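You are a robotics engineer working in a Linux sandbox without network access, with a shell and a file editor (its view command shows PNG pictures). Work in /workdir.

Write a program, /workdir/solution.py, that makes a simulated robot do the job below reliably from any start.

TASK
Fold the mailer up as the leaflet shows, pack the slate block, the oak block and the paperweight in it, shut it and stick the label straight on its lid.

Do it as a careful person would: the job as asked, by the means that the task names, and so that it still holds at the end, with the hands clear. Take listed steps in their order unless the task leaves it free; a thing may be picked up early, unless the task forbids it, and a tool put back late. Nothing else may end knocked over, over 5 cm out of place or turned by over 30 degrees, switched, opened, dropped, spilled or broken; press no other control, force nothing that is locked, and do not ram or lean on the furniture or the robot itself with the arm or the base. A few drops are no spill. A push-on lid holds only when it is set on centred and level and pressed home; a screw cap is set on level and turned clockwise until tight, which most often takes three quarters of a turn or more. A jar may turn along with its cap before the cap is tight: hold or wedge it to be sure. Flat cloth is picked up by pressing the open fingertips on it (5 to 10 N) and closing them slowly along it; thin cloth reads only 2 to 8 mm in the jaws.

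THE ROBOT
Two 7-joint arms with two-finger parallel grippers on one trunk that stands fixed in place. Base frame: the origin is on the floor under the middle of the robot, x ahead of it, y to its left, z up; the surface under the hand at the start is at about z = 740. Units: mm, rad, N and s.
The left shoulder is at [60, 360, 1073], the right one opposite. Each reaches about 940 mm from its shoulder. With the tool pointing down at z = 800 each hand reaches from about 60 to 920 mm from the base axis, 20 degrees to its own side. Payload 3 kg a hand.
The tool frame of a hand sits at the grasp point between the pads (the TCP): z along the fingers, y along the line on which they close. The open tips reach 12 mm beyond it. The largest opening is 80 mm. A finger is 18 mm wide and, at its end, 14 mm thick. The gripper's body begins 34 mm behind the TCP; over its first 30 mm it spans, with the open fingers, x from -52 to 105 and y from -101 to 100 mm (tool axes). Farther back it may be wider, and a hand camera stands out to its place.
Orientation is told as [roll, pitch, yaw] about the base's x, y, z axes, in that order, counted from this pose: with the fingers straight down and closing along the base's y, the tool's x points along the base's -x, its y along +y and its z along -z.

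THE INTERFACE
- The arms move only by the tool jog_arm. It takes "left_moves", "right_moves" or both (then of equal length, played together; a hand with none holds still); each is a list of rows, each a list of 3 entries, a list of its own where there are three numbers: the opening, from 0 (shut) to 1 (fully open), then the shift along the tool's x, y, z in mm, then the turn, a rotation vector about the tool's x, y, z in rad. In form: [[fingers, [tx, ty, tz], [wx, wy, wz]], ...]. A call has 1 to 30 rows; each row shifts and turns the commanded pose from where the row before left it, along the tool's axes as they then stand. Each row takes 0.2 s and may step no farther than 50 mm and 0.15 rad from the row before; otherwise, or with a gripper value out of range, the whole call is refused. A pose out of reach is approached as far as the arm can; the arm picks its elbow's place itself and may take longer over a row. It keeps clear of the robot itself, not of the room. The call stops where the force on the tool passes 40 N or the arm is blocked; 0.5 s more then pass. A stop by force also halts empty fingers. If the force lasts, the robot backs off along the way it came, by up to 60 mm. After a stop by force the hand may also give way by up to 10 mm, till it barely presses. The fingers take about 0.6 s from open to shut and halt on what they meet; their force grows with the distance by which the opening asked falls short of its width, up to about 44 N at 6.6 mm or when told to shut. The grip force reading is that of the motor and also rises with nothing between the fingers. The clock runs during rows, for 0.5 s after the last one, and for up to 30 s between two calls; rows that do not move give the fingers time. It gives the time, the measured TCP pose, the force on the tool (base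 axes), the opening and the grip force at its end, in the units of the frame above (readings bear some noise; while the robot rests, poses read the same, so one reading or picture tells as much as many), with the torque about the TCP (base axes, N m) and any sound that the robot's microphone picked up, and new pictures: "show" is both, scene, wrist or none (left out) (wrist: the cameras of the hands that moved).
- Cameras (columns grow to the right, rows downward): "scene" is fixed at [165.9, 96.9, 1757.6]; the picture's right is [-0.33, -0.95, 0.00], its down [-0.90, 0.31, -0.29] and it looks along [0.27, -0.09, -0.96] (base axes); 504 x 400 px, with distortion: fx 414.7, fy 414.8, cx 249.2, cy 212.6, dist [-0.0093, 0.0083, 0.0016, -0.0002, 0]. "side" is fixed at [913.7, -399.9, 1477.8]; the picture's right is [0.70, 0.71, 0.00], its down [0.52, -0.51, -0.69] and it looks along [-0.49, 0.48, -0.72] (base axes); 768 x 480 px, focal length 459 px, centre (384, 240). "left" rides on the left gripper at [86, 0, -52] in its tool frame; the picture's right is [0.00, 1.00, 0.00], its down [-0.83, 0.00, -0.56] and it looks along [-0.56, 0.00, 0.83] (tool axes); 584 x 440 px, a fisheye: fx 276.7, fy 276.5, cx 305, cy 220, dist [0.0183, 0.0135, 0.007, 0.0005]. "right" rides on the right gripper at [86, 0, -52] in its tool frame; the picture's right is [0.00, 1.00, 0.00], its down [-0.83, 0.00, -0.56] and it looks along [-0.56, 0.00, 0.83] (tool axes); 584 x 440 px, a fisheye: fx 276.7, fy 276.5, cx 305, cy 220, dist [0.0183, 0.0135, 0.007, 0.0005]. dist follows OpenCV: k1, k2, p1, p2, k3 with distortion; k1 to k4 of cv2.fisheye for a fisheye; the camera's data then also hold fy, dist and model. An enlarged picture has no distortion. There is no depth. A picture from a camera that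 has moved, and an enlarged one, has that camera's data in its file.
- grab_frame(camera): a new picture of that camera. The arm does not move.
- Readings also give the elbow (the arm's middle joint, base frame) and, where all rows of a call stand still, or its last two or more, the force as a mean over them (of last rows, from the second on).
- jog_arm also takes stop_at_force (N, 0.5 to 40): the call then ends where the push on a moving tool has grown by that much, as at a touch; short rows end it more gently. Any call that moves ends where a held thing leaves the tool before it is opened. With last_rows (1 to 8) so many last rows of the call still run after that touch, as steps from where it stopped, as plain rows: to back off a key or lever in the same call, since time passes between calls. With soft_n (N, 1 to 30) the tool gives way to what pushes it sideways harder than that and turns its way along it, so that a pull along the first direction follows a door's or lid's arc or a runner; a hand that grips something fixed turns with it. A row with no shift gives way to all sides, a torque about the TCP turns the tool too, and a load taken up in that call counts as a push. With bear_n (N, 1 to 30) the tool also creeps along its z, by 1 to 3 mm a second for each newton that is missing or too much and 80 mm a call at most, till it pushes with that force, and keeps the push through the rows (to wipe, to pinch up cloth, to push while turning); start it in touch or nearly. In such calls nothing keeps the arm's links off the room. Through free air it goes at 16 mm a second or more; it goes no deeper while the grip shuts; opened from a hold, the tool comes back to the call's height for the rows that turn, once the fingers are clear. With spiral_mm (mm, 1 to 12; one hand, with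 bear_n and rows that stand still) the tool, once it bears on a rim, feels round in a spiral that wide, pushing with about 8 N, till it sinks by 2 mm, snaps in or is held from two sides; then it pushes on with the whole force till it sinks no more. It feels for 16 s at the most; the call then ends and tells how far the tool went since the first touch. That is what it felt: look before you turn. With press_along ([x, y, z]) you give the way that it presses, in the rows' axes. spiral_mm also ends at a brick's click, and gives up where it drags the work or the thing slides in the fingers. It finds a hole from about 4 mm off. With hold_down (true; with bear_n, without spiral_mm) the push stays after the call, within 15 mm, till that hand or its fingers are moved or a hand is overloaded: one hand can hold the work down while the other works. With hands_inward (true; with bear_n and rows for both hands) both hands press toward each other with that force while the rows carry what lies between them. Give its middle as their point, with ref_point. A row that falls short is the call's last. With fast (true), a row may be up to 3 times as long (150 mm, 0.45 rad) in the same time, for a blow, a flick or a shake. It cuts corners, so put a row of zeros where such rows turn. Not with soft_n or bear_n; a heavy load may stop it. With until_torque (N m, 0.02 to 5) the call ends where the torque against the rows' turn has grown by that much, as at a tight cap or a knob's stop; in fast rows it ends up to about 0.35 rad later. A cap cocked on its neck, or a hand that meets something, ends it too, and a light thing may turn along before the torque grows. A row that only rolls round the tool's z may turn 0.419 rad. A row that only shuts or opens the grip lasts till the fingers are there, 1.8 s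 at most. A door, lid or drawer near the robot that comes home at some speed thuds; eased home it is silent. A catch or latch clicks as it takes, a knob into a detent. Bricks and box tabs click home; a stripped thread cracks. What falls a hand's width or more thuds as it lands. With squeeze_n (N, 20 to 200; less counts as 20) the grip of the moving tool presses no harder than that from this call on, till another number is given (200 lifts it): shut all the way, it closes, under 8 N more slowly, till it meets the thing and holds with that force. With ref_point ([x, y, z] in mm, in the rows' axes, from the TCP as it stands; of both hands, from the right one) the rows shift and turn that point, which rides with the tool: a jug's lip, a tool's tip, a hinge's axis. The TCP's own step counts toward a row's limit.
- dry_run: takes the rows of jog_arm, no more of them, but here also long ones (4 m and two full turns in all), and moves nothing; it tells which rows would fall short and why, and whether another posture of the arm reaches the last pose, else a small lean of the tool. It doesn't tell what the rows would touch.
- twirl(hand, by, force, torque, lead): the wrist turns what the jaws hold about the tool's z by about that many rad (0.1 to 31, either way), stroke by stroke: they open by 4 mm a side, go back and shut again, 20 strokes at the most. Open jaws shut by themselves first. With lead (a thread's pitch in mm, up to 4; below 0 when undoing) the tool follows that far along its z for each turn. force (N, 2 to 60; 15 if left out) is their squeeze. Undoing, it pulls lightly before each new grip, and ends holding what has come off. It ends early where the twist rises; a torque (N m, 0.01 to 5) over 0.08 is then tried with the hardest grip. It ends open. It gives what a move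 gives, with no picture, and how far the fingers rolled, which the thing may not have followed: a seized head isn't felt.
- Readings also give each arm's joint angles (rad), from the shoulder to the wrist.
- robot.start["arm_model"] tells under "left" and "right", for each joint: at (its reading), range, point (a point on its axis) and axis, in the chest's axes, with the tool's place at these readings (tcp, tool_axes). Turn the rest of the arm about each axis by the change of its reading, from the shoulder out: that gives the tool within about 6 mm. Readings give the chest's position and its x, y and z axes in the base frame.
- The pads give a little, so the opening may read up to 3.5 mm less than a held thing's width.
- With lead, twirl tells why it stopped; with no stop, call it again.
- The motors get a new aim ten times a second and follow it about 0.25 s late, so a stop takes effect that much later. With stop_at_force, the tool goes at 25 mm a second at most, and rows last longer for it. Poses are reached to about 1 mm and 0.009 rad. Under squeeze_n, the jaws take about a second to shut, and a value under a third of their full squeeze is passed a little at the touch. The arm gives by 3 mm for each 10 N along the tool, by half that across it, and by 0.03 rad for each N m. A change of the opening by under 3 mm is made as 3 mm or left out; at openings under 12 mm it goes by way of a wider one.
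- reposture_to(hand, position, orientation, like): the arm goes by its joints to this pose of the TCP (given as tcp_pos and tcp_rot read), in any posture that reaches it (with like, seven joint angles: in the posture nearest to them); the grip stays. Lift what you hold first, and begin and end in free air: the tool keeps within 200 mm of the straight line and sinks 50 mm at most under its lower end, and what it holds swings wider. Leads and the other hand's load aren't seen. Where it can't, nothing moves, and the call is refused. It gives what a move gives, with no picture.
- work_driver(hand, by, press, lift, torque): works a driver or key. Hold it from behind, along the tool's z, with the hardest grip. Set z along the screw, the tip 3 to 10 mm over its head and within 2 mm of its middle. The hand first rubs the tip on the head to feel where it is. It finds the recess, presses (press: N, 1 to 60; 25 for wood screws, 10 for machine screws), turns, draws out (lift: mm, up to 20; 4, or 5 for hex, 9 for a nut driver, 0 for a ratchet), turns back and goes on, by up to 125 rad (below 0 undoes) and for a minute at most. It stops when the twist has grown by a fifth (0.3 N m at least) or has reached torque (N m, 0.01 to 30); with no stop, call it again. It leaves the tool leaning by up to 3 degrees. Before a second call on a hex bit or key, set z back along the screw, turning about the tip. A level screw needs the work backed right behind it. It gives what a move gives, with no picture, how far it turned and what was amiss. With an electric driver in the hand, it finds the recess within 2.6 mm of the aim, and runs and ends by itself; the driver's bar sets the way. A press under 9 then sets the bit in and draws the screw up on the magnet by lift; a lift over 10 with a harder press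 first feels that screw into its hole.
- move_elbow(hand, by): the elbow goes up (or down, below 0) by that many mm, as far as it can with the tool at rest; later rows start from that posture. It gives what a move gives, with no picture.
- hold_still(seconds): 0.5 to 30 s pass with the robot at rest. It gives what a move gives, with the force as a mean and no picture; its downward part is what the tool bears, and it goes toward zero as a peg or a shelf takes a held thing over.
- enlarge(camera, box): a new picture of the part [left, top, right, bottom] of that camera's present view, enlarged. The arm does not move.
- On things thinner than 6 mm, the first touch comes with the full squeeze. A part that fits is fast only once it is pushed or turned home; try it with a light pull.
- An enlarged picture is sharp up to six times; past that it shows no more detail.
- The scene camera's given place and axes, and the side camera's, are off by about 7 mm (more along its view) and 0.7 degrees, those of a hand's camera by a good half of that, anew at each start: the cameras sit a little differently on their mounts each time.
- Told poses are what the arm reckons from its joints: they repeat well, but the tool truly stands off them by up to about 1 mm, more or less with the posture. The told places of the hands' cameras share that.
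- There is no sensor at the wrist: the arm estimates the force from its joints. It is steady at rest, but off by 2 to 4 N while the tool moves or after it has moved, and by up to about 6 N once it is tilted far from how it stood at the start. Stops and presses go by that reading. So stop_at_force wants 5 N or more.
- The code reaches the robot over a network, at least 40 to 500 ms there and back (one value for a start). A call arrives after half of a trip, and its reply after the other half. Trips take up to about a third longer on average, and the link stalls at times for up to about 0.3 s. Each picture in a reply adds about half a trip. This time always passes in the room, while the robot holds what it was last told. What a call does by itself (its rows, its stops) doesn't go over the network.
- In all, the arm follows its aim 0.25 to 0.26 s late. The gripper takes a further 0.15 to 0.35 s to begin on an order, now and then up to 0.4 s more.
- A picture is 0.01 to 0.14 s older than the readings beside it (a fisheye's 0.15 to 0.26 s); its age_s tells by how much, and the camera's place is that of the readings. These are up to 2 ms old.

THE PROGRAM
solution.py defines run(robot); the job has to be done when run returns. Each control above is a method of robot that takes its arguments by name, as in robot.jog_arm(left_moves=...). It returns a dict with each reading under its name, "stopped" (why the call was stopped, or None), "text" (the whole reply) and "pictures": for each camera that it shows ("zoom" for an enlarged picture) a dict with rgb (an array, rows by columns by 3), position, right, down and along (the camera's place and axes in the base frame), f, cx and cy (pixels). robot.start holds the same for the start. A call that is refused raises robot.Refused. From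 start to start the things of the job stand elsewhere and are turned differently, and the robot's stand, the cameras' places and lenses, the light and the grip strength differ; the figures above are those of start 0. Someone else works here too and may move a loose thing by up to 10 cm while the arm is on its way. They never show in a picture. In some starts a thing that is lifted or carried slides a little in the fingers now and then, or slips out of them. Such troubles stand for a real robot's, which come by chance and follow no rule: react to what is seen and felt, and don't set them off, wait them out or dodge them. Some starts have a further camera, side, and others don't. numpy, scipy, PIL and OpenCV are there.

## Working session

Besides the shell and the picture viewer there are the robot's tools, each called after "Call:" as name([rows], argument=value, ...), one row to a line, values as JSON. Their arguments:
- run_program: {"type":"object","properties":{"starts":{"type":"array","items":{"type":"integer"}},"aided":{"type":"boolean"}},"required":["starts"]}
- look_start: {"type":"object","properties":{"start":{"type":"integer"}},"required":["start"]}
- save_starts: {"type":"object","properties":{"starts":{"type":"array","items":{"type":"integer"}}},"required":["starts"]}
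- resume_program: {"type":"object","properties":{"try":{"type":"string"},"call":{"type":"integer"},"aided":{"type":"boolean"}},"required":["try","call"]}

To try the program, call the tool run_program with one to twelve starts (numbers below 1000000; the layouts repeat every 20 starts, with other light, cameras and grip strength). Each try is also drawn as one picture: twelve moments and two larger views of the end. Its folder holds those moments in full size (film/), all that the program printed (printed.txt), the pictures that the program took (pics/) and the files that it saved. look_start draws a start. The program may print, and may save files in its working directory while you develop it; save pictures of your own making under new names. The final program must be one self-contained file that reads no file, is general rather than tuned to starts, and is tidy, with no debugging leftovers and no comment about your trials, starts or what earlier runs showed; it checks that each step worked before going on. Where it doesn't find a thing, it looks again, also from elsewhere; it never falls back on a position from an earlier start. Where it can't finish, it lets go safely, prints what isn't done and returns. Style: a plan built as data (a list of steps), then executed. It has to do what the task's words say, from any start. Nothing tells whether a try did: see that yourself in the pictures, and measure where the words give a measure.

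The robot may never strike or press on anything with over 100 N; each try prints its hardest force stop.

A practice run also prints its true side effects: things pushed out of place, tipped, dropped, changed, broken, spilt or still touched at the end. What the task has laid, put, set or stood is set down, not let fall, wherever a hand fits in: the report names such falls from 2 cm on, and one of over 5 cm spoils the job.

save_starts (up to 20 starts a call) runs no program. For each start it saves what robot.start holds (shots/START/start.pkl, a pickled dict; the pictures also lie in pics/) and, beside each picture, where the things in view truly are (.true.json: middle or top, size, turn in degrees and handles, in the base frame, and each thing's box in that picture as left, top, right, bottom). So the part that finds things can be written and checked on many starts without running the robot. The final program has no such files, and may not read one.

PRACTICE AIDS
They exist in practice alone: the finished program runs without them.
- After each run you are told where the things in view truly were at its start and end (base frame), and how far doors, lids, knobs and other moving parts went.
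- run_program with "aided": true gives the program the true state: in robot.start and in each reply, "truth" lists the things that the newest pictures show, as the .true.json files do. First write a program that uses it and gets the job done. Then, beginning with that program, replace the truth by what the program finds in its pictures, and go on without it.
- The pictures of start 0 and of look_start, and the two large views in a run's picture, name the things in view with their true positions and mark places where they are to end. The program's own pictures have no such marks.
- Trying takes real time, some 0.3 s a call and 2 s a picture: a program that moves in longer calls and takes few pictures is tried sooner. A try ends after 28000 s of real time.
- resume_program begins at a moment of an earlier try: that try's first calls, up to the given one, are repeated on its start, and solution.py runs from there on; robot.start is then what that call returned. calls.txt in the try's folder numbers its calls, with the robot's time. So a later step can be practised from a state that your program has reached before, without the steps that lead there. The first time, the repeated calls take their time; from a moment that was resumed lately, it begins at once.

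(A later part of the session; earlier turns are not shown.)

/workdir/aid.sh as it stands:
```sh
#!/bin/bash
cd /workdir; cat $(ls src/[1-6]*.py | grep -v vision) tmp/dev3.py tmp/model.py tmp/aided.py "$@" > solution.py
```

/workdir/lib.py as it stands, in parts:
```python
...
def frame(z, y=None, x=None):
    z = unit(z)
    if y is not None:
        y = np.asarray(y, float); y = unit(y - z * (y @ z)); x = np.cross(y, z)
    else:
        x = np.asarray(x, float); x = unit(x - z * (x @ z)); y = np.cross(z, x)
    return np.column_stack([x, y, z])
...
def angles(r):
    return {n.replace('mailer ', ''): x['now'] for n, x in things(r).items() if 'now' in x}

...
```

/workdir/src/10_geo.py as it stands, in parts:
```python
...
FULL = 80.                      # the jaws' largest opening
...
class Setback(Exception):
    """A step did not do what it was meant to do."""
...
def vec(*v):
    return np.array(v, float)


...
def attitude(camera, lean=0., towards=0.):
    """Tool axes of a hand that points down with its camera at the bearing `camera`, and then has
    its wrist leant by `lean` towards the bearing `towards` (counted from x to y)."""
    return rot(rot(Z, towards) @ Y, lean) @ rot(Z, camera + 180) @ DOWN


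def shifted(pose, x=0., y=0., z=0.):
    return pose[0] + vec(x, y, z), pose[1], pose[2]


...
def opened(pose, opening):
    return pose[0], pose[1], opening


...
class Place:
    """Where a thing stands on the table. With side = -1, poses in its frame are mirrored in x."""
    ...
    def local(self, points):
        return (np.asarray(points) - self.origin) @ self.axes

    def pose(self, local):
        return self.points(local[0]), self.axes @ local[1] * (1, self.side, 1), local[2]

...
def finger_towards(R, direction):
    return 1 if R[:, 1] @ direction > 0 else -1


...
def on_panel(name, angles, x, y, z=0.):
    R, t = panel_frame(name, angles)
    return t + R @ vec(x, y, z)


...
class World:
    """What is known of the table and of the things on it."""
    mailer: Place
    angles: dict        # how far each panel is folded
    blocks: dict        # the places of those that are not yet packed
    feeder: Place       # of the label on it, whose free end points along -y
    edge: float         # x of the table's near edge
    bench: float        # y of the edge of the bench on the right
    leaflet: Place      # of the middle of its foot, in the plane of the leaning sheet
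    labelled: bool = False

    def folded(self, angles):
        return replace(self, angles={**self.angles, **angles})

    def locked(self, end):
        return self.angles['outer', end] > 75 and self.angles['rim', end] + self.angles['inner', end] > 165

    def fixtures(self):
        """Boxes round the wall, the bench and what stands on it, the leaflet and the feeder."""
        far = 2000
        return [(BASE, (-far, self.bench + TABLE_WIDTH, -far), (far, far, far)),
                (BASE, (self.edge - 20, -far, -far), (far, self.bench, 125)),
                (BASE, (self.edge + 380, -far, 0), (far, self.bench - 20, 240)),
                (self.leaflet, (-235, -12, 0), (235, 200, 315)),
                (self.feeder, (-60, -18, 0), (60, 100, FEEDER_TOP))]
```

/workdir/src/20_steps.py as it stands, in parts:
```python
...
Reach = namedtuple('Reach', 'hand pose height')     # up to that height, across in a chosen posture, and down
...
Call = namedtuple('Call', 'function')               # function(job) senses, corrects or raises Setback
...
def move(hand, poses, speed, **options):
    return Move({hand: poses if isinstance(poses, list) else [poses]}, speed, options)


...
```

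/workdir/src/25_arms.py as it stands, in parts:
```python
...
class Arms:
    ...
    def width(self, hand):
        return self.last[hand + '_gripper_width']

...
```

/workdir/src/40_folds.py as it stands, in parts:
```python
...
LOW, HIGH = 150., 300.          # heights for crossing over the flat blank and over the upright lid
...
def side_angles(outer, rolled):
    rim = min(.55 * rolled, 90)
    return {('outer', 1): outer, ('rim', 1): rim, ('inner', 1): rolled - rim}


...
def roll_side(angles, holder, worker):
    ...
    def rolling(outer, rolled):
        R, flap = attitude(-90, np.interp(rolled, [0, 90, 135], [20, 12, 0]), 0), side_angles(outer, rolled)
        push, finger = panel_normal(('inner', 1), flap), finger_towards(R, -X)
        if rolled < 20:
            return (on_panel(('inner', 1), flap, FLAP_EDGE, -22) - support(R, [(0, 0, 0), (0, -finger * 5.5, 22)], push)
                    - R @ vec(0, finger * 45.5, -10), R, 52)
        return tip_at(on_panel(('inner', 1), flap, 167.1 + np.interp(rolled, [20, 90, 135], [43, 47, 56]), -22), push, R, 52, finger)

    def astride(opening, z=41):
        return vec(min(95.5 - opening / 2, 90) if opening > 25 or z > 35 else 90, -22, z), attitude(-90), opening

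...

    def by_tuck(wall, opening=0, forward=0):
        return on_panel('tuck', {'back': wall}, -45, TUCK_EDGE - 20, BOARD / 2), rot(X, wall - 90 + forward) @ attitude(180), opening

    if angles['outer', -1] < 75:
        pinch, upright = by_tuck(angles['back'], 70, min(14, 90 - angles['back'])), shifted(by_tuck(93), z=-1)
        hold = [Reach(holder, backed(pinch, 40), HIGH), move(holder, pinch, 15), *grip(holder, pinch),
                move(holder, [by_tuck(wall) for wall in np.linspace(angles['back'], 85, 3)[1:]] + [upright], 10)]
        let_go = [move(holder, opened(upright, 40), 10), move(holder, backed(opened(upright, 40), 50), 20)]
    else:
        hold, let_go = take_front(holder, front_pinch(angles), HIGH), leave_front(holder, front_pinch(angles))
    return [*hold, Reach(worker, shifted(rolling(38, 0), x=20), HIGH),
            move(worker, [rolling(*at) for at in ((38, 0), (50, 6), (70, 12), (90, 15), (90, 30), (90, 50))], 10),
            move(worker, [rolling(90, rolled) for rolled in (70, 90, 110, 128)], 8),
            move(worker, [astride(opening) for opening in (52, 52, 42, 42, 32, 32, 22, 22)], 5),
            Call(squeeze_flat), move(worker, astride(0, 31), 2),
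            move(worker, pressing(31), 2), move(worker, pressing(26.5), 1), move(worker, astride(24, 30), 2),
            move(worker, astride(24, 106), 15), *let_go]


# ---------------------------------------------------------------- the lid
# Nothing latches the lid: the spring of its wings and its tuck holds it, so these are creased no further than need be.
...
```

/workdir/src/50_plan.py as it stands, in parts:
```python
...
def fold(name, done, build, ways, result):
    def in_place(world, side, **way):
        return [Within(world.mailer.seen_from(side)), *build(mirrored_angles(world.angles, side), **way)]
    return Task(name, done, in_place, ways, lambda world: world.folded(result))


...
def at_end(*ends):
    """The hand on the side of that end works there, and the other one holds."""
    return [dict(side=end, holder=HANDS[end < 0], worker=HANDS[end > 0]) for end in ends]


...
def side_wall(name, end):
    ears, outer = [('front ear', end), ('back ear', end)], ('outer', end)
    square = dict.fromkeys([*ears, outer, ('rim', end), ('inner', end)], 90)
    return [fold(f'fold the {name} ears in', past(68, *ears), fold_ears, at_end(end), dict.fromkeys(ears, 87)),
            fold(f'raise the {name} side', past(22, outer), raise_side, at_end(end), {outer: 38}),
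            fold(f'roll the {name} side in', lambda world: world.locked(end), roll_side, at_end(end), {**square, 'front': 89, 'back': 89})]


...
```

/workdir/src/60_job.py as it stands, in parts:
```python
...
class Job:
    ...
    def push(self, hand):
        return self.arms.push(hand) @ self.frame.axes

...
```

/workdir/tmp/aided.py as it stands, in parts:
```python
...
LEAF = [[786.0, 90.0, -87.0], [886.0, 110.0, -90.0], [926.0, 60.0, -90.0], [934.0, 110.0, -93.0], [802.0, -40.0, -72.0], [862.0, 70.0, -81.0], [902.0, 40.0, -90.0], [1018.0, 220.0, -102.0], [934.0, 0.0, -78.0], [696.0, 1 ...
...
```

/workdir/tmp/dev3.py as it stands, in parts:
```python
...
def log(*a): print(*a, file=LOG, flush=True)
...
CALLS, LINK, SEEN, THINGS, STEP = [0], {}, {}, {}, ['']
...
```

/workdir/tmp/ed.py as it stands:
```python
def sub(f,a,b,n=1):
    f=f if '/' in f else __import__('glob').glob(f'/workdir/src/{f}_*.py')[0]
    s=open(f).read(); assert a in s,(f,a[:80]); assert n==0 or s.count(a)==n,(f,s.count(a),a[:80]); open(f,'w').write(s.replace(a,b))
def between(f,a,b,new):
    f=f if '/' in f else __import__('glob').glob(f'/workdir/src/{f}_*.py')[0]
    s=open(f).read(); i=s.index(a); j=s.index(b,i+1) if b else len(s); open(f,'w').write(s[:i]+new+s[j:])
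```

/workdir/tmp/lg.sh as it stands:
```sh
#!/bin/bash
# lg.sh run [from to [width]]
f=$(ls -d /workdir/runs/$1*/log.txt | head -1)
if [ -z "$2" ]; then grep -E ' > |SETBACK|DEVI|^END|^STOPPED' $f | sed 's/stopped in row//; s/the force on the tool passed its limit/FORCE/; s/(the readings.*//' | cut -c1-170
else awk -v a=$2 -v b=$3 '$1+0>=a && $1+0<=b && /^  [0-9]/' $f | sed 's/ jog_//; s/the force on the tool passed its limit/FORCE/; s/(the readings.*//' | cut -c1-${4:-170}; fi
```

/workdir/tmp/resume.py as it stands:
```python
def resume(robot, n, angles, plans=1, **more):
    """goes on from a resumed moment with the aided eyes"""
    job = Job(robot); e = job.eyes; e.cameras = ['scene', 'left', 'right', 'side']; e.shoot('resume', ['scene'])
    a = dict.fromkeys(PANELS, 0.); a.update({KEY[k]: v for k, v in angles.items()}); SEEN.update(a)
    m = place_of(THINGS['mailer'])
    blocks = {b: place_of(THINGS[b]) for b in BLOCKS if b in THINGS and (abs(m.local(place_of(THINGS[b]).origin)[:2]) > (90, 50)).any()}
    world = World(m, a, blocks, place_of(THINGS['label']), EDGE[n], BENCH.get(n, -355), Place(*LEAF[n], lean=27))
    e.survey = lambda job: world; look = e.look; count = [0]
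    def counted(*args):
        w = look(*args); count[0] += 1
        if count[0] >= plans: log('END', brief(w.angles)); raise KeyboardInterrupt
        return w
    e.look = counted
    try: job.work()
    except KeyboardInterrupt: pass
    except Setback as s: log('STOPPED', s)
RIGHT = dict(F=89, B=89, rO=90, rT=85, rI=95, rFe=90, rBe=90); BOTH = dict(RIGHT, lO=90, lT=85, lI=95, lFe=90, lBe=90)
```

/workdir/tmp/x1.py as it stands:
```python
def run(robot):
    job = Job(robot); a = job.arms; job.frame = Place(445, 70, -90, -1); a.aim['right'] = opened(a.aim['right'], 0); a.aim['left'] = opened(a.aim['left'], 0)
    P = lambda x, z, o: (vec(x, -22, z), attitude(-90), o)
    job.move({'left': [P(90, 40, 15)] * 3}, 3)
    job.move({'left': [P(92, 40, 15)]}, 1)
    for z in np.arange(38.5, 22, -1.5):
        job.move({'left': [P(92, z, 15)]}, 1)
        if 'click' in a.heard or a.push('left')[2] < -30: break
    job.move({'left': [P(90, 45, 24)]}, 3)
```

```bash
cd /workdir && cat tmp/ed.py && python3 - <<'EOF'
exec(open('tmp/ed.py').read())
between('40', "    def astride(opening, z=41):", "    def by_tuck(", '''    def cupping(outer, lean, opening):
        """For a flap that is half rolled: one pad stands it up while the other finger comes over it."""
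        R = attitude(-90, lean, 0)
        top = on_panel(('outer', 1), side_angles(outer, 0), 149, -22)
        return top - R @ vec(0, finger_towards(R, X) * opening / 2, 12), R, opening

    def astride(opening, z=41, x=None):
        return vec(x or 95.5 - opening / 2, -22, z), attitude(-90), opening

    def press_home(job):
        """Squeezes the wall flat and pushes its tab in with the palm. If the tab digs into the floor, the jaws ease off."""
        job.arms.heard = ''
        for _ in range(4):
            job.move({worker: [astride(0, 39, 90)] * 4}, 5, {'squeeze_n': 200})
            if job.arms.width(worker) < 11:
                job.move({worker: [astride(15, 39, 90)] * 4}, 5)
                for z in (36.5, 34.5, 32.5, 30.5):
                    job.move({worker: [astride(15, z, 90)]}, 1)
                    if 'click' in job.arms.heard and z < 35 or job.push(worker)[2] < -24:
                        break
                if 'click' in job.arms.heard or rolled > 150:
                    job.world = job.world.with_latched(job.frame.side)
                    return
                job.move({worker: [astride(15, 41, 90)]}, 3)
            job.move({worker: [astride(job.arms.width(worker) + 5)] * 3}, 5)
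        raise Setback('the tab of the inner wall did not click home')

''')
between('40', "    return [*hold, Reach(worker, shifted(rolling(38, 0), x=20), HIGH),", "# ---------------------------------------------------------------- the lid", '''    outer, rolled = angles['outer', 1], angles['rim', 1] + angles['inner', 1]
    if rolled > 150:
        roll = [Reach(worker, astride(52, 100), HIGH), move(worker, astride(52), 10)]
    elif rolled > 65:
        roll = [Reach(worker, shifted(cupping(outer - 12, 40, FULL), 60, 0, 50), HIGH), move(worker, cupping(outer - 12, 40, FULL), 12),
                move(worker, [cupping(wall, 40, FULL) for wall in np.linspace(outer, 90, 4)], 6),
                move(worker, [cupping(90, lean, opening) for lean, opening in ((40, 66), (40, 52), (25, 52), (10, 52))], 8),
                move(worker, rolling(90, 128), 8)]
    else:
        roll = [Reach(worker, shifted(rolling(38, 0), x=20), HIGH),
                move(worker, [rolling(*at) for at in ((38, 0), (50, 6), (70, 12), (90, 15), (90, 30), (90, 50))], 10),
                move(worker, [rolling(90, part) for part in (70, 90, 110, 128)], 8)]
    return [*hold, *roll, move(worker, [astride(opening) for opening in (52, 52, 42, 42, 32, 32, 22, 22)], 5), Call(press_home),
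            move(worker, astride(15, 41, 90), 3), move(worker, astride(24, 106, 90), 15), *let_go]


''')
sub('10', "    labelled: bool = False\n", "    latched: tuple = ()     # the ends at which a tab has clicked home\n    labelled: bool = False\n")
sub('10', """    def locked(self, end):
        return self.angles['outer', end] > 75 and self.angles['rim', end] + self.angles['inner', end] > 165
""", """    def with_latched(self, end):
        return replace(self, latched=(*self.latched, end))

    def locked(self, end):
        return end in self.latched and self.angles['outer', end] > 75
""")
sub('50', """    square = dict.fromkeys([*ears, outer, ('rim', end), ('inner', end)], 90)
""", """    square = {**dict.fromkeys([*ears, outer], 90), ('rim', end): 85, ('inner', end): 95, 'front': 89, 'back': 89}
    roll = fold(f'roll the {name} side in', lambda world: world.locked(end), roll_side, at_end(end), square)
""")
sub('50', """            fold(f'roll the {name} side in', lambda world: world.locked(end), roll_side, at_end(end), {**square, 'front': 89, 'back': 89})]""",
 """            roll._replace(result=lambda world: roll.result(world).with_latched(end))]""")
sub('./tmp/dev3.py', "Place(*LEAF[n], lean=27))\n    e.survey", "Place(*LEAF[n], lean=27), tuple(s for s in (1, -1) if a['inner', s] > 90))\n    e.survey")
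EOF
cat runs/074_start12/calls.txt | sed -n '318,325p'; grep -n "resume(robot" -r tmp/*.py | head; grep -n "def run" -A3 runs/074_start12/*.py | tail -5; ls runs/074_start12
```

```text
def sub(f,a,b,n=1):
    f=f if '/' in f else __import__('glob').glob(f'/workdir/src/{f}_*.py')[0]
    s=open(f).read(); assert a in s,(f,a[:80]); assert n==0 or s.count(a)==n,(f,s.count(a),a[:80]); open(f,'w').write(s.replace(a,b))
def between(f,a,b,new):
    f=f if '/' in f else __import__('glob').glob(f'/workdir/src/{f}_*.py')[0]
    s=open(f).read(); i=s.index(a); j=s.index(b,i+1) if b else len(s); open(f,'w').write(s[:i]+new+s[j:])
318 649.3 s jog_arm
319 649.6 s grab_frame
320 650.1 s grab_frame
321 650.6 s grab_frame
322 651.0 s grab_frame
323 651.5 s grab_frame
324 656.6 s reposture_to
325 659.6 s jog_arm
tmp/resume.py:1:def resume(robot, n, angles, plans=1, **more):
1384-    job = Job(robot)
1385-    try:
1386-        job.work()
--
1527:def run(robot): resume(robot, 12, dict(RIGHT, lFe=95, lBe=95, lO=37), 30)
calls.txt
film
film.png
log.txt
looks.pkl
pics
printed.txt
solution.pyTraceback (most recent call last):
  File "<stdin>", line 62, in <module>
  File "<string>", line 3, in sub
AssertionError: ('./tmp/dev3.py', 'Place(*LEAF[n], lean=27))\n    e.survey')
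```

```bash
cd /workdir && python3 - <<'EOF'
exec(open('tmp/ed.py').read())
sub('./tmp/resume.py', "Place(*LEAF[n], lean=27))\n    e.survey", "Place(*LEAF[n], lean=27), tuple(s for s in (1, -1) if a['inner', s] > 90))\n    e.survey")
EOF
echo "def run(robot): resume(robot, 12, dict(RIGHT, lFe=95, lBe=95, lO=37), 14)" > tmp/x1.py; ./aid.sh tmp/resume.py tmp/x1.py; python3 -c "import ast;ast.parse(open('solution.py').read())"
```

```text
(no output)
```

Call:
resume_program(try="074_start12", call=322, aided=true)

```text
start 12: the program ran to its end; ended at 1367 s after 352 calls; force stops 0; side effects: none; picture: runs/076_start12/film.png
truly, at the start (base frame, mm): mailer middle [484.0, 141.0, 741.0], turned -129.0 degrees; slate block middle [701.0, -135.0, 748.0], turned 49.0 degrees; mailer inside top [487.0, 138.0, 743.0], turned -129.0 degrees; oak block middle [595.0, -157.0, 748.0], turned -124.0 degrees; paperweight middle [792.0, -147.0, 749.0], turned -95.0 degrees; label middle [695.0, 438.0, 815.0], turned -115.0 degrees; silver polish tin lid middle [655.0, -500.0, 879.0], turned -90.0 degrees; silver polish tin middle [655.0, -500.0, 870.0], turned -90.0 degrees; mailer left inner wall middle [608.0, 297.0, 741.0], turned to -0.0 degrees (shut 90.0, open 0.0); mailer left wall top middle [586.0, 269.0, 741.0], turned to -0.0 degrees (shut 90.0, open 0.0); mailer left outer wall middle [563.0, 240.0, 741.0], turned to -0.0 degrees (shut 90.0, open 0.0); mailer left front ear middle [489.0, 281.0, 741.0], turned to -0.0 degrees (shut 90.0, open 0.0); polishing cloth middle [485.0, -504.0, 861.0], its own corners [[386.0, -397.0, 861.0], [375.0, -591.0, 861.0], [572.0, -604.0, 862.0], [583.0, -410.0, 862.0]], 100% lying open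; label feeder middle [731.0, 421.0, 777.0], turned -115.0 degrees; mailer left back ear middle [620.0, 177.0, 741.0], turned to 0.0 degrees (shut 90.0, open 0.0); mailer front wall middle [418.0, 194.0, 741.0], turned to 0.0 degrees (shut 90.0, open 0.0)
truly, at the end (base frame, mm): label middle [509.0, 47.0, 808.0], turned -75.0 degrees; polishing cloth middle [485.0, -504.0, 861.0], its own corners [[386.0, -397.0, 861.0], [375.0, -591.0, 861.0], [572.0, -604.0, 862.0], [583.0, -410.0, 862.0]], 100% lying open; mailer left wall top middle [484.0, 149.0, 809.0], turned to 77.8 degrees (shut 90.0, open 0.0); mailer left outer wall middle [483.0, 152.0, 775.0], turned to 89.2 degrees (shut 90.0, open 0.0); mailer left inner wall middle [486.0, 140.0, 778.0], turned to 92.2 degrees (shut 90.0, open 0.0); silver polish tin lid middle [655.0, -500.0, 879.0], turned -90.0 degrees; silver polish tin middle [655.0, -500.0, 870.0], turned -90.0 degrees; mailer lid middle [506.0, 61.0, 806.0], turned to 92.0 degrees (shut 90.0, open 0.0); mailer right wall top middle [527.0, -27.0, 808.0], turned to 92.1 degrees (shut 90.0, open 0.0); mailer front wall middle [455.0, 48.0, 775.0], turned to 88.5 degrees (shut 90.0, open 0.0); mailer back wall middle [555.0, 73.0, 775.0], turned to 90.6 degrees (shut 90.0, open 0.0); mailer right outer wall middle [528.0, -30.0, 775.0], turned to 89.6 degrees (shut 90.0, open 0.0); mailer right lid wing middle [528.0, -19.0, 782.0], turned to 88.1 degrees (shut 90.0, open 0.0); mailer right inner wall middle [526.0, -24.0, 776.0], turned to 88.3 degrees (shut 90.0, open 0.0); label feeder middle [731.0, 421.0, 777.0], turned -115.0 degrees
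truly, parts that move: mailer left inner wall turns from 90 (shut) to 0 (open) degrees: -0 at the start, -0 to 111.1 on the way, 92.2 at the end; mailer left wall top turns from 90 (shut) to 0 (open) degrees: -0 at the start, -0 to 98.9 on the way, 77.8 at the end; mailer left outer wall turns from 90 (shut) to 0 (open) degrees: -0 at the start, -0 to 90.5 on the way, 89.2 at the end; mailer left front ear turns from 90 (shut) to 0 (open) degrees: -0 at the start, -0 to 95.3 on the way, 89.5 at the end; mailer left back ear turns from 90 (shut) to 0 (open) degrees: 0 at the start, 0 to 96.3 on the way, 89.5 at the end; mailer front wall turns from 90 (shut) to 0 (open) degrees: 0 at the start, 0 to 89.2 on the way, 88.5 at the end; mailer left lid wing turns from 90 (shut) to 0 (open) degrees: 0.1 at the start, -6.4 to 99.4 on the way, 99.4 at the end; mailer tuck flap turns from 90 (shut) to 0 (open) degrees: -0.2 at the start, -0.4 to 112.6 on the way, 88 at the end
```

```bash
cd /workdir && tmp/lg.sh 076; tmp/lg.sh 076 8 22 200
```

```text
1 t=651 (445,70,-90) [F=89 B=89 rT=85 rI=95 lFe=95 lBe=95 lO=37] > roll the left side in  -1,r,l m=25 (1r 0s)
   SETBACK call 36 step 9C: the tab of the inner wall did not click home
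50 t=742 (445,70,-90) [lI=108 lT=70 F=89 B=89 rT=85 rI=95] > roll the left side in  -1,r,l m=15 (1r 0s)
78 t=795 (445,70,-90) [lI=109 lT=70 F=89 B=89 rT=85 rI=95] > slide the mailer (520,60,-78) 1,l m=25 (582r 43s)
93 t=848 (521,60,-78) [lI=108 lT=70 F=89 B=89 rT=85 rI=95] > pack the slate block  r,180,300.0 m=12 (24r 3s)
114 t=894 (521,60,-78) [lI=108 lT=70 F=89 B=89 rT=85 rI=95] > pack the oak block  r,180,140.0 m=16 (9r 2s)
135 t=935 (521,60,-78) [lI=108 lT=70 F=89 B=89 rT=85 rI=95] > pack the paperweight  r,180,300.0 m=17 (8r 2s)
156 t=979 (521,59,-78) [lI=108 lT=70 F=89 B=89 rT=85 rI=95] > crease the tuck  1,r,l m=25 (7r 2s)
181 t=1032 (521,59,-78) [lI=106 K=46 lT=70 F=89 B=89 rT=85 rI=95] > crease the lid  -1,r m=25 (6r 1s)
198 t=1068 (522,59,-78) [lLw=-6 lI=80 K=42 lT=80 lO=89 L=36 lFe=90 lBe=90 F=89 B=89 rT=85 rI=95] > crease the left wing  -1,r,l m=25 (1r 0s)
220 t=1111 (517,59,-77) [lLw=57 lI=64 K=42 lT=94 lO=89 L=24 lFe=90 lBe=90 F=89 B=89 rT=85 rI=95] > crease the right wing  1,l,r m=19 (1r 0s)
242 t=1153 (521,60,-77) [lLw=47 lI=61 K=42 lT=97 lO=89 L=26 lFe=90 rLw=39 lBe=90 F=89 B=89 rT=85 rI=95] > put the wings in  1,l,r m=25 (1r 0s)
257 t=1181 (514,58,-78) [lLw=90 lI=78 K=42 lT=80 lO=88 L=40 lFe=90 rLw=88 lBe=90 F=89 B=89 rT=85 rI=95] > shut the lid  -1,r,l m=25 (1r 0s)
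296 t=1254 (505,60,-76) [lLw=99 lI=92 K=88 lT=78 L=92 rLw=88 F=88 B=91 rI=88] > stick the label on  1,r,l,-25,45 m=14 (1r 0s)
  8 6M t=674 [lI=13 lT=34 F=89 rI=95 rT=84 lFe=95 lO=90 lBe=96] m[445, 70, 742],-90.0,0 l[2,-2,-1]w51@[-93.7,-21.9,109.9] r[-1,1,-1]w3
  9 7M t=677 [lFe=95 lI=25 lT=99 lO=90 F=89 lBe=96 rI=95 rT=84] m[445, 70, 741],-90.0,0 l[0,0,-2]w52@[-73.6,-21.8,53.5] r[-1,-1,-2]w3
  10 8M t=680 [lFe=92 lI=62 lO=90 lT=98 lBe=92 F=89 rI=95 rT=84] m[445, 71, 742],-90.0,0 l[1,1,0]w23@[-83.0,-22.0,41.3] r[-1,-3,-1]w3
  11 9C t=681 [lI=96 lT=75 F=89 rI=95 rT=84] m[445, 71, 741],-90.0,0 l[1,3,-8]w15@[-87.4,-21.5,42.3] r[-2,-6,-1]w3
  12 9C t=683 [lI=86 lT=80 F=89 rI=95 rT=84] m[445, 70, 742],-90.0,0 l[0,0,0]w20@[-85.7,-21.9,41.0] r[-2,-2,-1]w3
  13 9C t=684 [lI=110 lT=70 F=89 rI=95 rT=84] m[445, 70, 742],-90.0,0 l[2,-1,-5]w9@[-90.0,-21.2,41.1] r[-3,-2,0]w3
  14 9C t=687 [lI=109 lT=70 F=89 rI=95 rT=84] m[445, 70, 742],-90.0,0 l[1,0,0]w15@[-90.0,-21.1,41.2] r[-2,-1,0]w3
  15 9C t=688 [lI=109 lT=70 F=89 rI=95 rT=84] m[445, 70, 742],-90.0,0 l[1,1,-3]w15@[-90.0,-22.2,37.9] r[-2,-1,0]w3
  16 9C t=690 [lI=109 lT=70 F=89 rI=95 rT=84] m[445, 70, 742],-90.0,0 l[3,0,-8]w15@[-89.9,-22.0,37.7] r[-2,-1,0]w3
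  17 9C t=691 [lI=108 lT=70 F=89 rI=95 rT=84] m[445, 70, 742],-90.0,0 l[4,0,-14]w15@[-89.9,-21.8,37.6] r[-3,-1,0]w3
  18 9C t=692 [lI=108 lT=70 F=89 rI=95 rT=84] m[445, 70, 742],-90.0,0 l[6,0,-19]w15@[-89.8,-21.7,37.6] r[-3,-1,0]w3
  19 9C t=694 [lI=109 lT=70 F=89 rI=95 rT=84] m[445, 70, 742],-90.0,0 l[0,-1,1]w15@[-89.9,-21.7,40.9] r[-2,-1,0]w3
  20 9C t=695 [lI=96 lT=70 F=89 rI=95 rT=84] m[445, 70, 742],-90.0,0 l[1,0,0]w20@[-85.6,-22.0,40.7] r[-2,-1,0]w3
  21 9C t=697 [lI=111 lT=69 F=89 rI=95 rT=84] m[445, 70, 742],-90.0,0 l[3,1,-3]w9@[-90.2,-21.9,39.9] r[-2,-2,0]w3
  22 9C t=699 [lI=101 lT=72 F=89 rI=95 rT=84] m[445, 71, 742],-90.0,0 l[1,4,-1]w16@[-88.4,-22.2,39.1] r[-2,-4,0]w3
```

View /workdir/runs/076_start12/film.png

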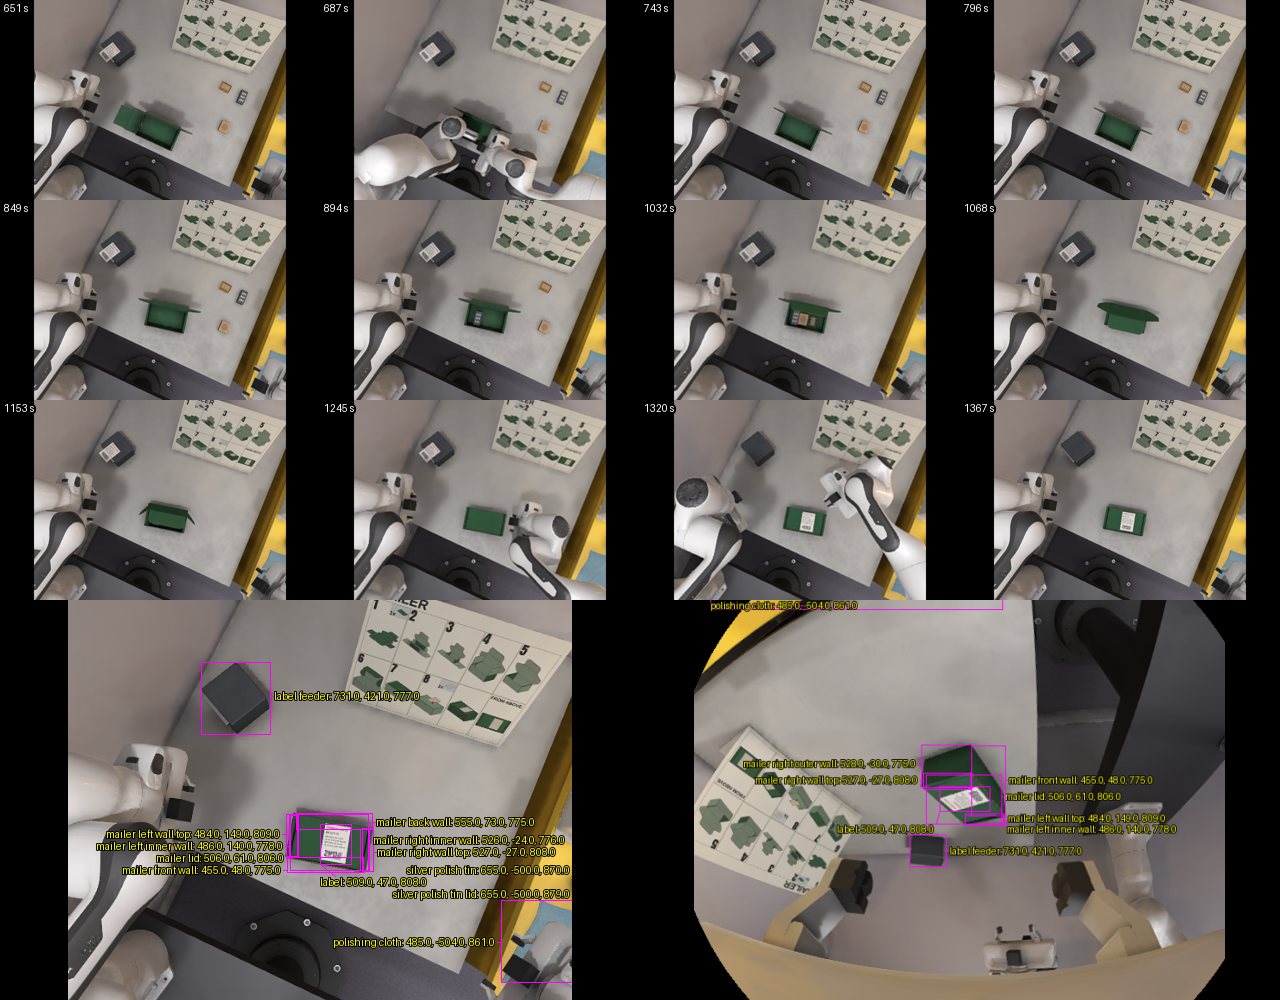

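```bash
cd /workdir && sed -n '330,340p' runs/076_start12/calls.txt | cut -c1-100; cat > tmp/x1.py <<'EOF'
def run(robot):
    job = Job(robot); a = job.arms; job.frame = Place(445, 70.5, -90, -1); a.aim['right'] = opened(a.aim['right'], 0); a.aim['left'] = opened(a.aim['left'], 0)
    P = lambda x, z, o, y=-22: (vec(x, y, z), attitude(-90), o)
    def show(tag):
        O, T, I = (SEEN.get((k, -1), 90) for k in ('outer', 'rim', 'inner')); c = lambda d: np.cos(np.radians(d)); s = lambda d: np.sin(np.radians(d))
        log(f"X {tag} O={O} T={T} I={I} xtab={93.3+67*c(O)+6.8*c(O+T)+67*c(O+T+I):.2f} zedge={1.5+67*s(O)+6.8*s(O+T)+65.4*s(O+T+I):.2f} w={a.width('left')} F={a.push('left')} at={job.frame.local(a.pose('left')[0])} {a.heard}")
    def do(tag, *poses, speed=2): job.move({'left': list(poses)}, speed); show(tag)
    show('start')
    do('sq', *[P(90, 41, 0)] * 3)
    do('12', *[P(90, 41, 12)] * 3)
    do('15', *[P(90, 41, 15)] * 3)
    do('down', P(90, 35, 15)); do('down', P(90, 32, 15))
    do('sq', *[P(90, 32, 0)] * 3)
    do('12', *[P(90, 32, 12)] * 3)
    do('15', *[P(90, 32, 15)] * 3)
    do('24', *[P(90, 32, 24)] * 3)
    do('down', P(90, 29, 24))
    do('up', P(90, 41, 24))
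EOF
./aid.sh tmp/x1.py
```

```text
330 674.0 s jog_arm
331 676.6 s jog_arm
332 679.5 s jog_arm
333 681.3 s jog_arm
334 682.7 s jog_arm
335 684.3 s jog_arm
336 686.8 s jog_arm
337 688.2 s jog_arm
338 689.5 s jog_arm
339 690.7 s jog_arm
340 691.9 s jog_arm
```

Call:
resume_program(try="076_start12", call=335, aided=true)

```text
start 12: the program ran to its end; ended at 702 s after 11 calls; force stops 0; side effects: gift mailer front is still touched; picture: runs/077_start12/film.png
truly, at the start (base frame, mm): mailer middle [484.0, 141.0, 741.0], turned -129.0 degrees; slate block middle [701.0, -135.0, 748.0], turned 49.0 degrees; mailer inside top [487.0, 138.0, 743.0], turned -129.0 degrees; oak block middle [595.0, -157.0, 748.0], turned -124.0 degrees; paperweight middle [792.0, -147.0, 749.0], turned -95.0 degrees; label middle [695.0, 438.0, 815.0], turned -115.0 degrees; silver polish tin lid middle [655.0, -500.0, 879.0], turned -90.0 degrees; silver polish tin middle [655.0, -500.0, 870.0], turned -90.0 degrees; mailer left inner wall middle [608.0, 297.0, 741.0], turned to -0.0 degrees (shut 90.0, open 0.0); mailer left wall top middle [586.0, 269.0, 741.0], turned to -0.0 degrees (shut 90.0, open 0.0); mailer left outer wall middle [563.0, 240.0, 741.0], turned to -0.0 degrees (shut 90.0, open 0.0); mailer left front ear middle [489.0, 281.0, 741.0], turned to -0.0 degrees (shut 90.0, open 0.0); polishing cloth middle [485.0, -504.0, 861.0], its own corners [[386.0, -397.0, 861.0], [375.0, -591.0, 861.0], [572.0, -604.0, 862.0], [583.0, -410.0, 862.0]], 100% lying open; label feeder middle [731.0, 421.0, 777.0], turned -115.0 degrees; mailer left back ear middle [620.0, 177.0, 741.0], turned to 0.0 degrees (shut 90.0, open 0.0); mailer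 front wall middle [418.0, 194.0, 741.0], turned to 0.0 degrees (shut 90.0, open 0.0)
truly, at the end (base frame, mm): mailer middle [445.0, 70.0, 742.0], turned -90.0 degrees; slate block middle [781.0, -245.0, 748.0], turned 0.0 degrees; mailer inside top [449.0, 70.0, 743.0], turned -90.0 degrees; oak block middle [605.0, -220.0, 748.0], turned 0.0 degrees; paperweight middle [792.0, -147.0, 749.0], turned -95.0 degrees; label middle [695.0, 438.0, 815.0], turned -115.0 degrees; mailer left front ear middle [416.0, 160.0, 774.0], turned to 89.4 degrees (shut 90.0, open 0.0); mailer left outer wall middle [445.0, 164.0, 775.0], turned to 89.6 degrees (shut 90.0, open 0.0); mailer left inner wall middle [445.0, 157.0, 776.0], turned to 88.1 degrees (shut 90.0, open 0.0); mailer left wall top middle [445.0, 160.0, 808.0], turned to 91.3 degrees (shut 90.0, open 0.0); mailer right front ear middle [416.0, -20.0, 774.0], turned to 89.4 degrees (shut 90.0, open 0.0); mailer left back ear middle [474.0, 160.0, 774.0], turned to 89.4 degrees (shut 90.0, open 0.0); mailer front wall middle [393.0, 70.0, 775.0], turned to 89.2 degrees (shut 90.0, open 0.0); mailer right inner wall middle [445.0, -16.0, 777.0], turned to 95.0 degrees (shut 90.0, open 0.0); mailer right wall top middle [445.0, -20.0, 809.0], turned to 84.3 degrees (shut 90.0, open 0.0); mailer right outer wall middle [445.0, -23.0, 775.0], turned to 89.6 degrees (shut 90.0, open 0.0)
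truly, parts that move: mailer left inner wall turns from 90 (shut) to 0 (open) degrees: -0 at the start, -0 to 109.9 on the way, 88.1 at the end; mailer left wall top turns from 90 (shut) to 0 (open) degrees: -0 at the start, -0 to 98.9 on the way, 91.3 at the end; mailer left outer wall turns from 90 (shut) to 0 (open) degrees: -0 at the start, -0 to 90.5 on the way, 89.6 at the end; mailer left front ear turns from 90 (shut) to 0 (open) degrees: -0 at the start, -0 to 95.3 on the way, 89.4 at the end; mailer left back ear turns from 90 (shut) to 0 (open) degrees: 0 at the start, 0 to 96.3 on the way, 89.4 at the end; mailer front wall turns from 90 (shut) to 0 (open) degrees: 0 at the start, 0 to 89.2 on the way, 89.2 at the end; mailer left lid wing turns from 90 (shut) to 0 (open) degrees: 0.1 at the start, 0.1 to 0.1 on the way, 0.1 at the end; mailer tuck flap turns from 90 (shut) to 0 (open) degrees: -0.2 at the start, -0.2 to -0.2 on the way, -0.2 at the end
```

```bash
cd /workdir && grep '^X' runs/077_start12/log.txt
```

```text
X start O=90.0 T=70.1 I=109.9 xtab=86.91 zedge=5.41 w=9.0 F=[ 2.2 -0.9 -4.9] at=[ 89.6 -21.5  41.1] 
X sq O=90.0 T=70.5 I=109.6 xtab=87.01 zedge=5.37 w=9.0 F=[-0.1  1.1 -4.1] at=[ 89.7 -21.9  41.1] 
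X 12 O=89.7 T=76.2 I=103.0 xtab=85.77 zedge=4.77 w=12.0 F=[ 1.3 -0.  -0. ] at=[ 89.6 -21.9  41.1] 
X 15 O=89.7 T=76.7 I=102.5 xtab=85.76 zedge=4.71 w=15.0 F=[ 1.3 -0.  -0. ] at=[ 89.6 -21.8  41.1] 
X down O=90.1 T=84.4 I=95.0 xtab=85.83 zedge=3.75 w=15.0 F=[ 3.7  1.1 -7.4] at=[ 89.3 -22.3  36.2] heard: click
X down O=90.2 T=90.1 I=89.2 xtab=85.68 zedge=3.07 w=15.0 F=[  4.4   0.8 -13.6] at=[ 89.2 -22.2  35.6] heard: click
X sq O=90.2 T=90.8 I=89.6 xtab=86.97 zedge=2.98 w=9.1 F=[  2.   -0.4 -13.5] at=[ 89.4 -22.1  35.6] heard: click
X 12 O=89.6 T=90.4 I=89.0 xtab=85.80 zedge=3.11 w=12.2 F=[ 1.6  0.3 -0.7] at=[ 89.5 -22.2  35.7] heard: click
X 15 O=89.6 T=90.4 I=89.0 xtab=85.80 zedge=3.11 w=15.2 F=[ 1.4  0.3 -0.3] at=[ 89.5 -22.2  35.7] heard: click
X 24 O=89.6 T=90.4 I=89.0 xtab=85.80 zedge=3.11 w=24.2 F=[ 1.4  0.3 -0.3] at=[ 89.5 -22.2  35.7] heard: click
X down O=90.1 T=91.2 I=88.2 xtab=85.80 zedge=2.95 w=24.2 F=[  5.4  -0.2 -20.6] at=[ 88.9 -22.1  35.5] heard: click
X up O=89.6 T=91.3 I=88.1 xtab=85.80 zedge=3.00 w=24.2 F=[ 0.7  1.  -0.8] at=[ 90.3 -22.5  39. ] heard: click
```

```bash
cd /workdir && python3 - <<'EOF'
exec(open('tmp/ed.py').read())
between('40', "    def astride(opening, z=41, x=None):", "    def by_tuck(", '''    def astride(opening, x, z=41):
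        return vec(x, -22, z), attitude(-90), opening

    def press_home(job):
        """Squeezes the wall flat, keeps its tab over the slot with the inner pad and pushes it in with the palm.
        A tab that digs into the floor comes free when the jaws ease off."""
        job.arms.heard = ''
        for _ in range(4):
            job.move({worker: [astride(0, 90, 39)] * 4}, 5, {'squeeze_n': 200})
            if job.arms.width(worker) < 11:
                job.offset[worker][0] = job.frame.local(job.arms.pose(worker)[0])[0] - 90
                job.move({worker: [astride(0, 90), astride(12, 90), astride(12, 90), astride(12, 92.3), astride(12, 92.3)]}, 1)
                for z in (36, 33.5, 31, 29):
                    job.move({worker: [astride(12, 92.3, z)]}, 1)
                    if job.push(worker)[2] < -(12 if 'click' in job.arms.heard else 22):
                        break
                job.move({worker: [astride(12, 92.3), astride(16, 90)]}, 2)
                if 'click' in job.arms.heard or rolled > 150:
                    job.world = job.world.with_latched(job.frame.side)
                    return
            job.move({worker: [astride(job.arms.width(worker) + 5, 87)] * 3}, 5)
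        raise Setback('the tab of the inner wall did not click home')

''')
sub('40', "roll = [Reach(worker, astride(52, 100), HIGH), move(worker, astride(52), 10)]", "roll = [Reach(worker, astride(52, 69.5, 100), HIGH)]")
sub('40', """[astride(opening) for opening in (52, 52, 42, 42, 32, 32, 22, 22)], 5), Call(press_home),
            move(worker, astride(15, 41, 90), 3), move(worker, astride(24, 106, 90), 15), *let_go]""", """[astride(opening, 95.5 - opening / 2) for opening in (52, 52, 42, 42, 32, 32, 22, 22)], 5),
            Call(press_home), move(worker, astride(24, 90, 106), 15), *let_go]""")
EOF
echo "def run(robot): resume(robot, 12, dict(RIGHT, lFe=95, lBe=95, lO=37), 1)" > tmp/x1.py; ./aid.sh tmp/resume.py tmp/x1.py
```

```text
(no output)
```

Call:
resume_program(try="074_start12", call=322, aided=true)

```text
start 12: the program ran to its end; ended at 750 s after 50 calls; force stops 0; side effects: none; picture: runs/078_start12/film.png
truly, at the start (base frame, mm): mailer middle [484.0, 141.0, 741.0], turned -129.0 degrees; slate block middle [701.0, -135.0, 748.0], turned 49.0 degrees; mailer inside top [487.0, 138.0, 743.0], turned -129.0 degrees; oak block middle [595.0, -157.0, 748.0], turned -124.0 degrees; paperweight middle [792.0, -147.0, 749.0], turned -95.0 degrees; label middle [695.0, 438.0, 815.0], turned -115.0 degrees; silver polish tin lid middle [655.0, -500.0, 879.0], turned -90.0 degrees; silver polish tin middle [655.0, -500.0, 870.0], turned -90.0 degrees; mailer left inner wall middle [608.0, 297.0, 741.0], turned to -0.0 degrees (shut 90.0, open 0.0); mailer left wall top middle [586.0, 269.0, 741.0], turned to -0.0 degrees (shut 90.0, open 0.0); mailer left outer wall middle [563.0, 240.0, 741.0], turned to -0.0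 degrees (shut 90.0, open 0.0); mailer left front ear middle [489.0, 281.0, 741.0], turned to -0.0 degrees (shut 90.0, open 0.0); polishing cloth middle [485.0, -504.0, 861.0], its own corners [[386.0, -397.0, 861.0], [375.0, -591.0, 861.0], [572.0, -604.0, 862.0], [583.0, -410.0, 862.0]], 100% lying open; label feeder middle [731.0, 421.0, 777.0], turned -115.0 degrees; mailer left back ear middle [620.0, 177.0, 741.0], turned to 0.0 degrees (shut 90.0, open 0.0); mailer front wall middle [418.0, 194.0, 741.0], turned to 0.0 degrees (shut 90.0, open 0.0)
truly, at the end (base frame, mm): mailer middle [445.0, 71.0, 741.0], turned -90.0 degrees; slate block middle [781.0, -245.0, 748.0], turned 0.0 degrees; mailer inside top [449.0, 71.0, 743.0], turned -90.0 degrees; oak block middle [605.0, -220.0, 748.0], turned 0.0 degrees; paperweight middle [792.0, -147.0, 749.0], turned -95.0 degrees; label middle [695.0, 438.0, 815.0], turned -115.0 degrees; mailer left lid wing middle [498.0, 177.0, 858.0], turned to 0.1 degrees (shut 90.0, open 0.0); mailer tuck flap middle [500.0, 71.0, 938.0], turned to -0.2 degrees (shut 90.0, open 0.0); polishing cloth middle [485.0, -504.0, 861.0], its own corners [[386.0, -397.0, 861.0], [375.0, -591.0, 861.0], [572.0, -604.0, 862.0], [583.0, -410.0, 862.0]], 100% lying open; mailer left wall top middle [445.0, 161.0, 810.0], turned to 69.4 degrees (shut 90.0, open 0.0); mailer left outer wall middle [445.0, 164.0, 775.0], turned to 89.9 degrees (shut 90.0, open 0.0); mailer left inner wall middle [445.0, 157.0, 778.0], turned to 109.2 degrees (shut 90.0, open 0.0); mailer lid middle [499.0, 71.0, 858.0], turned to 0.5 degrees (shut 90.0, open 0.0); mailer right lid wing middle [499.0, -36.0, 858.0], turned to -1.2 degrees (shut 90.0, open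 0.0); silver polish tin lid middle [655.0, -500.0, 879.0], turned -90.0 degrees; silver polish tin middle [655.0, -500.0, 870.0], turned -90.0 degrees
truly, parts that move: mailer left inner wall turns from 90 (shut) to 0 (open) degrees: -0 at the start, -0 to 110.5 on the way, 109.2 at the end; mailer left wall top turns from 90 (shut) to 0 (open) degrees: -0 at the start, -0 to 99.1 on the way, 69.4 at the end; mailer left outer wall turns from 90 (shut) to 0 (open) degrees: -0 at the start, -0 to 90.5 on the way, 89.9 at the end; mailer left front ear turns from 90 (shut) to 0 (open) degrees: -0 at the start, -0 to 95.3 on the way, 89.5 at the end; mailer left back ear turns from 90 (shut) to 0 (open) degrees: 0 at the start, 0 to 96.3 on the way, 89.5 at the end; mailer front wall turns from 90 (shut) to 0 (open) degrees: 0 at the start, 0 to 89.2 on the way, 89.1 at the end; mailer left lid wing turns from 90 (shut) to 0 (open) degrees: 0.1 at the start, 0.1 to 0.1 on the way, 0.1 at the end; mailer tuck flap turns from 90 (shut) to 0 (open) degrees: -0.2 at the start, -0.2 to -0.2 on the way, -0.2 at the end
```

```bash
cd /workdir && tmp/lg.sh 078 10 26 200
```

```text
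  10 8M t=680 [lFe=92 lI=62 lO=90 lT=98 lBe=92 F=89 rI=95 rT=85] m[445, 71, 742],-90.0,0 l[1,1,0]w23@[-83.0,-21.8,41.3] r[-1,-3,-1]w3
  11 9C t=681 [lI=83 lT=84 F=89 rI=95 rT=85] m[445, 72, 742],-90.0,0 l[2,5,-6]w18@[-86.0,-21.7,41.8] r[-2,-6,-1]w3
  12 9C t=683 [lFe=89 lI=79 lO=89 lT=86 lBe=89 F=89 rI=95 rT=85] m[445, 71, 742],-90.0,0 l[1,1,0]w23@[-86.0,-22.4,41.1] r[-1,-3,-1]w3
  13 9C t=684 [lI=109 lT=71 F=89 rI=95 rT=84] m[445, 70, 742],-90.0,0 l[2,-2,-6]w9@[-90.1,-21.6,41.5] r[-2,0,0]w3
  14 9C t=687 [lI=110 lT=69 F=89 rI=95 rT=84] m[445, 71, 742],-90.0,0 l[1,3,1]w12@[-90.9,-22.4,41.2] r[-1,-3,-1]w3
  15 9C t=689 [lI=109 lT=69 F=89 rI=95 rT=84] m[445, 71, 741],-90.0,0 l[1,4,-4]w12@[-90.9,-22.1,38.0] r[-2,-4,0]w3
  16 9C t=690 [lI=109 lT=69 F=89 rI=95 rT=84] m[445, 71, 741],-90.0,0 l[2,3,-10]w12@[-90.9,-22.0,37.8] r[-2,-4,0]w3
  17 9C t=692 [lI=109 lT=70 F=89 rI=95 rT=84] m[445, 71, 741],-90.0,0 l[5,2,-16]w12@[-90.8,-21.9,37.8] r[-2,-4,0]w3
  18 9C t=693 [lI=109 lT=70 F=89 rI=95 rT=84] m[445, 71, 741],-90.0,0 l[6,1,-21]w12@[-90.7,-21.8,37.7] r[-3,-4,0]w3
  19 9C t=695 [lI=109 lT=69 F=89 rI=95 rT=84] m[445, 70, 742],-90.0,0 l[1,0,0]w16@[-90.9,-21.7,42.0] r[-2,0,0]w3
  20 9C t=697 [lI=109 lT=69 F=89 rI=95 rT=84] m[445, 70, 741],-90.0,0 l[1,0,0]w21@[-87.8,-22.1,42.0] r[-1,0,-1]w3
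  21 9C t=698 [lI=110 lT=70 F=89 rI=95 rT=84] m[445, 70, 742],-90.0,0 l[1,0,-1]w9@[-90.3,-22.0,39.3] r[-1,0,0]w3
  22 9C t=701 [lI=108 lT=70 F=89 rI=95 rT=84] m[445, 72, 742],-90.0,0 l[2,6,1]w11@[-89.4,-21.9,42.1] r[-2,-6,0]w3
  23 9C t=703 [lI=108 lT=70 F=89 rI=95 rT=84] m[445, 72, 741],-90.0,0 l[1,6,-4]w11@[-89.3,-21.7,38.9] r[-2,-5,-2]w3
  24 9C t=704 [lI=108 lT=70 F=89 rI=95 rT=84] m[445, 72, 741],-90.0,0 l[0,5,-7]w11@[-89.2,-21.9,37.7] r[-2,-6,0]w3
  25 9C t=706 [lI=108 lT=70 F=89 rI=95 rT=84] m[445, 72, 741],-90.0,0 l[2,4,-15]w11@[-89.1,-21.9,37.6] r[-2,-6,0]w3
  26 9C t=707 [lI=108 lT=70 F=89 rI=95 rT=84] m[445, 72, 741],-90.0,0 l[4,3,-21]w11@[-89.1,-21.8,37.5] r[-3,-6,0]w3
```

```bash
cd /workdir && cat > tmp/x1.py <<'EOF'
def run(robot):
    job = Job(robot); a = job.arms; job.frame = Place(445, 70.3, -90, -1); a.aim['right'] = opened(a.aim['right'], 0)
    P = lambda x, z, o, y=-22: (vec(x, y, z), attitude(-90), o)
    def show(tag):
        O, T, I = (SEEN.get((k, -1), 90) for k in ('outer', 'rim', 'inner')); c = lambda d: np.cos(np.radians(d)); s = lambda d: np.sin(np.radians(d))
        log(f"X {tag} t={a.last['t']} O={O} T={T} I={I} xtab={93.3+67*c(O)+6.8*c(O+T)+67*c(O+T+I):.2f} zedge={1.5+67*s(O)+6.8*s(O+T)+65.4*s(O+T+I):.2f} w={a.width('left')} F={a.push('left')} at={job.frame.local(a.pose('left')[0])} {a.heard} {a.last.get('stopped')}")
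    def do(tag, *poses, speed=2): job.move({'left': list(poses)}, speed); show(tag)
    show('start')
    do('15', *[P(90, 41, 15)] * 3)
    do('down', P(90, 33, 15))
    for _ in range(2):
        do('sq', *[P(90, 33, 0)] * 3)
        do('12', *[P(90, z, 12) for z in np.linspace(33, 31.5, 7)[1:]])
        do('down', P(90, 30, 12))
        do('up', P(90, 33, 12))
    do('up', P(90, 41, 24))
EOF
./aid.sh tmp/x1.py
```

```text
(no output)
```

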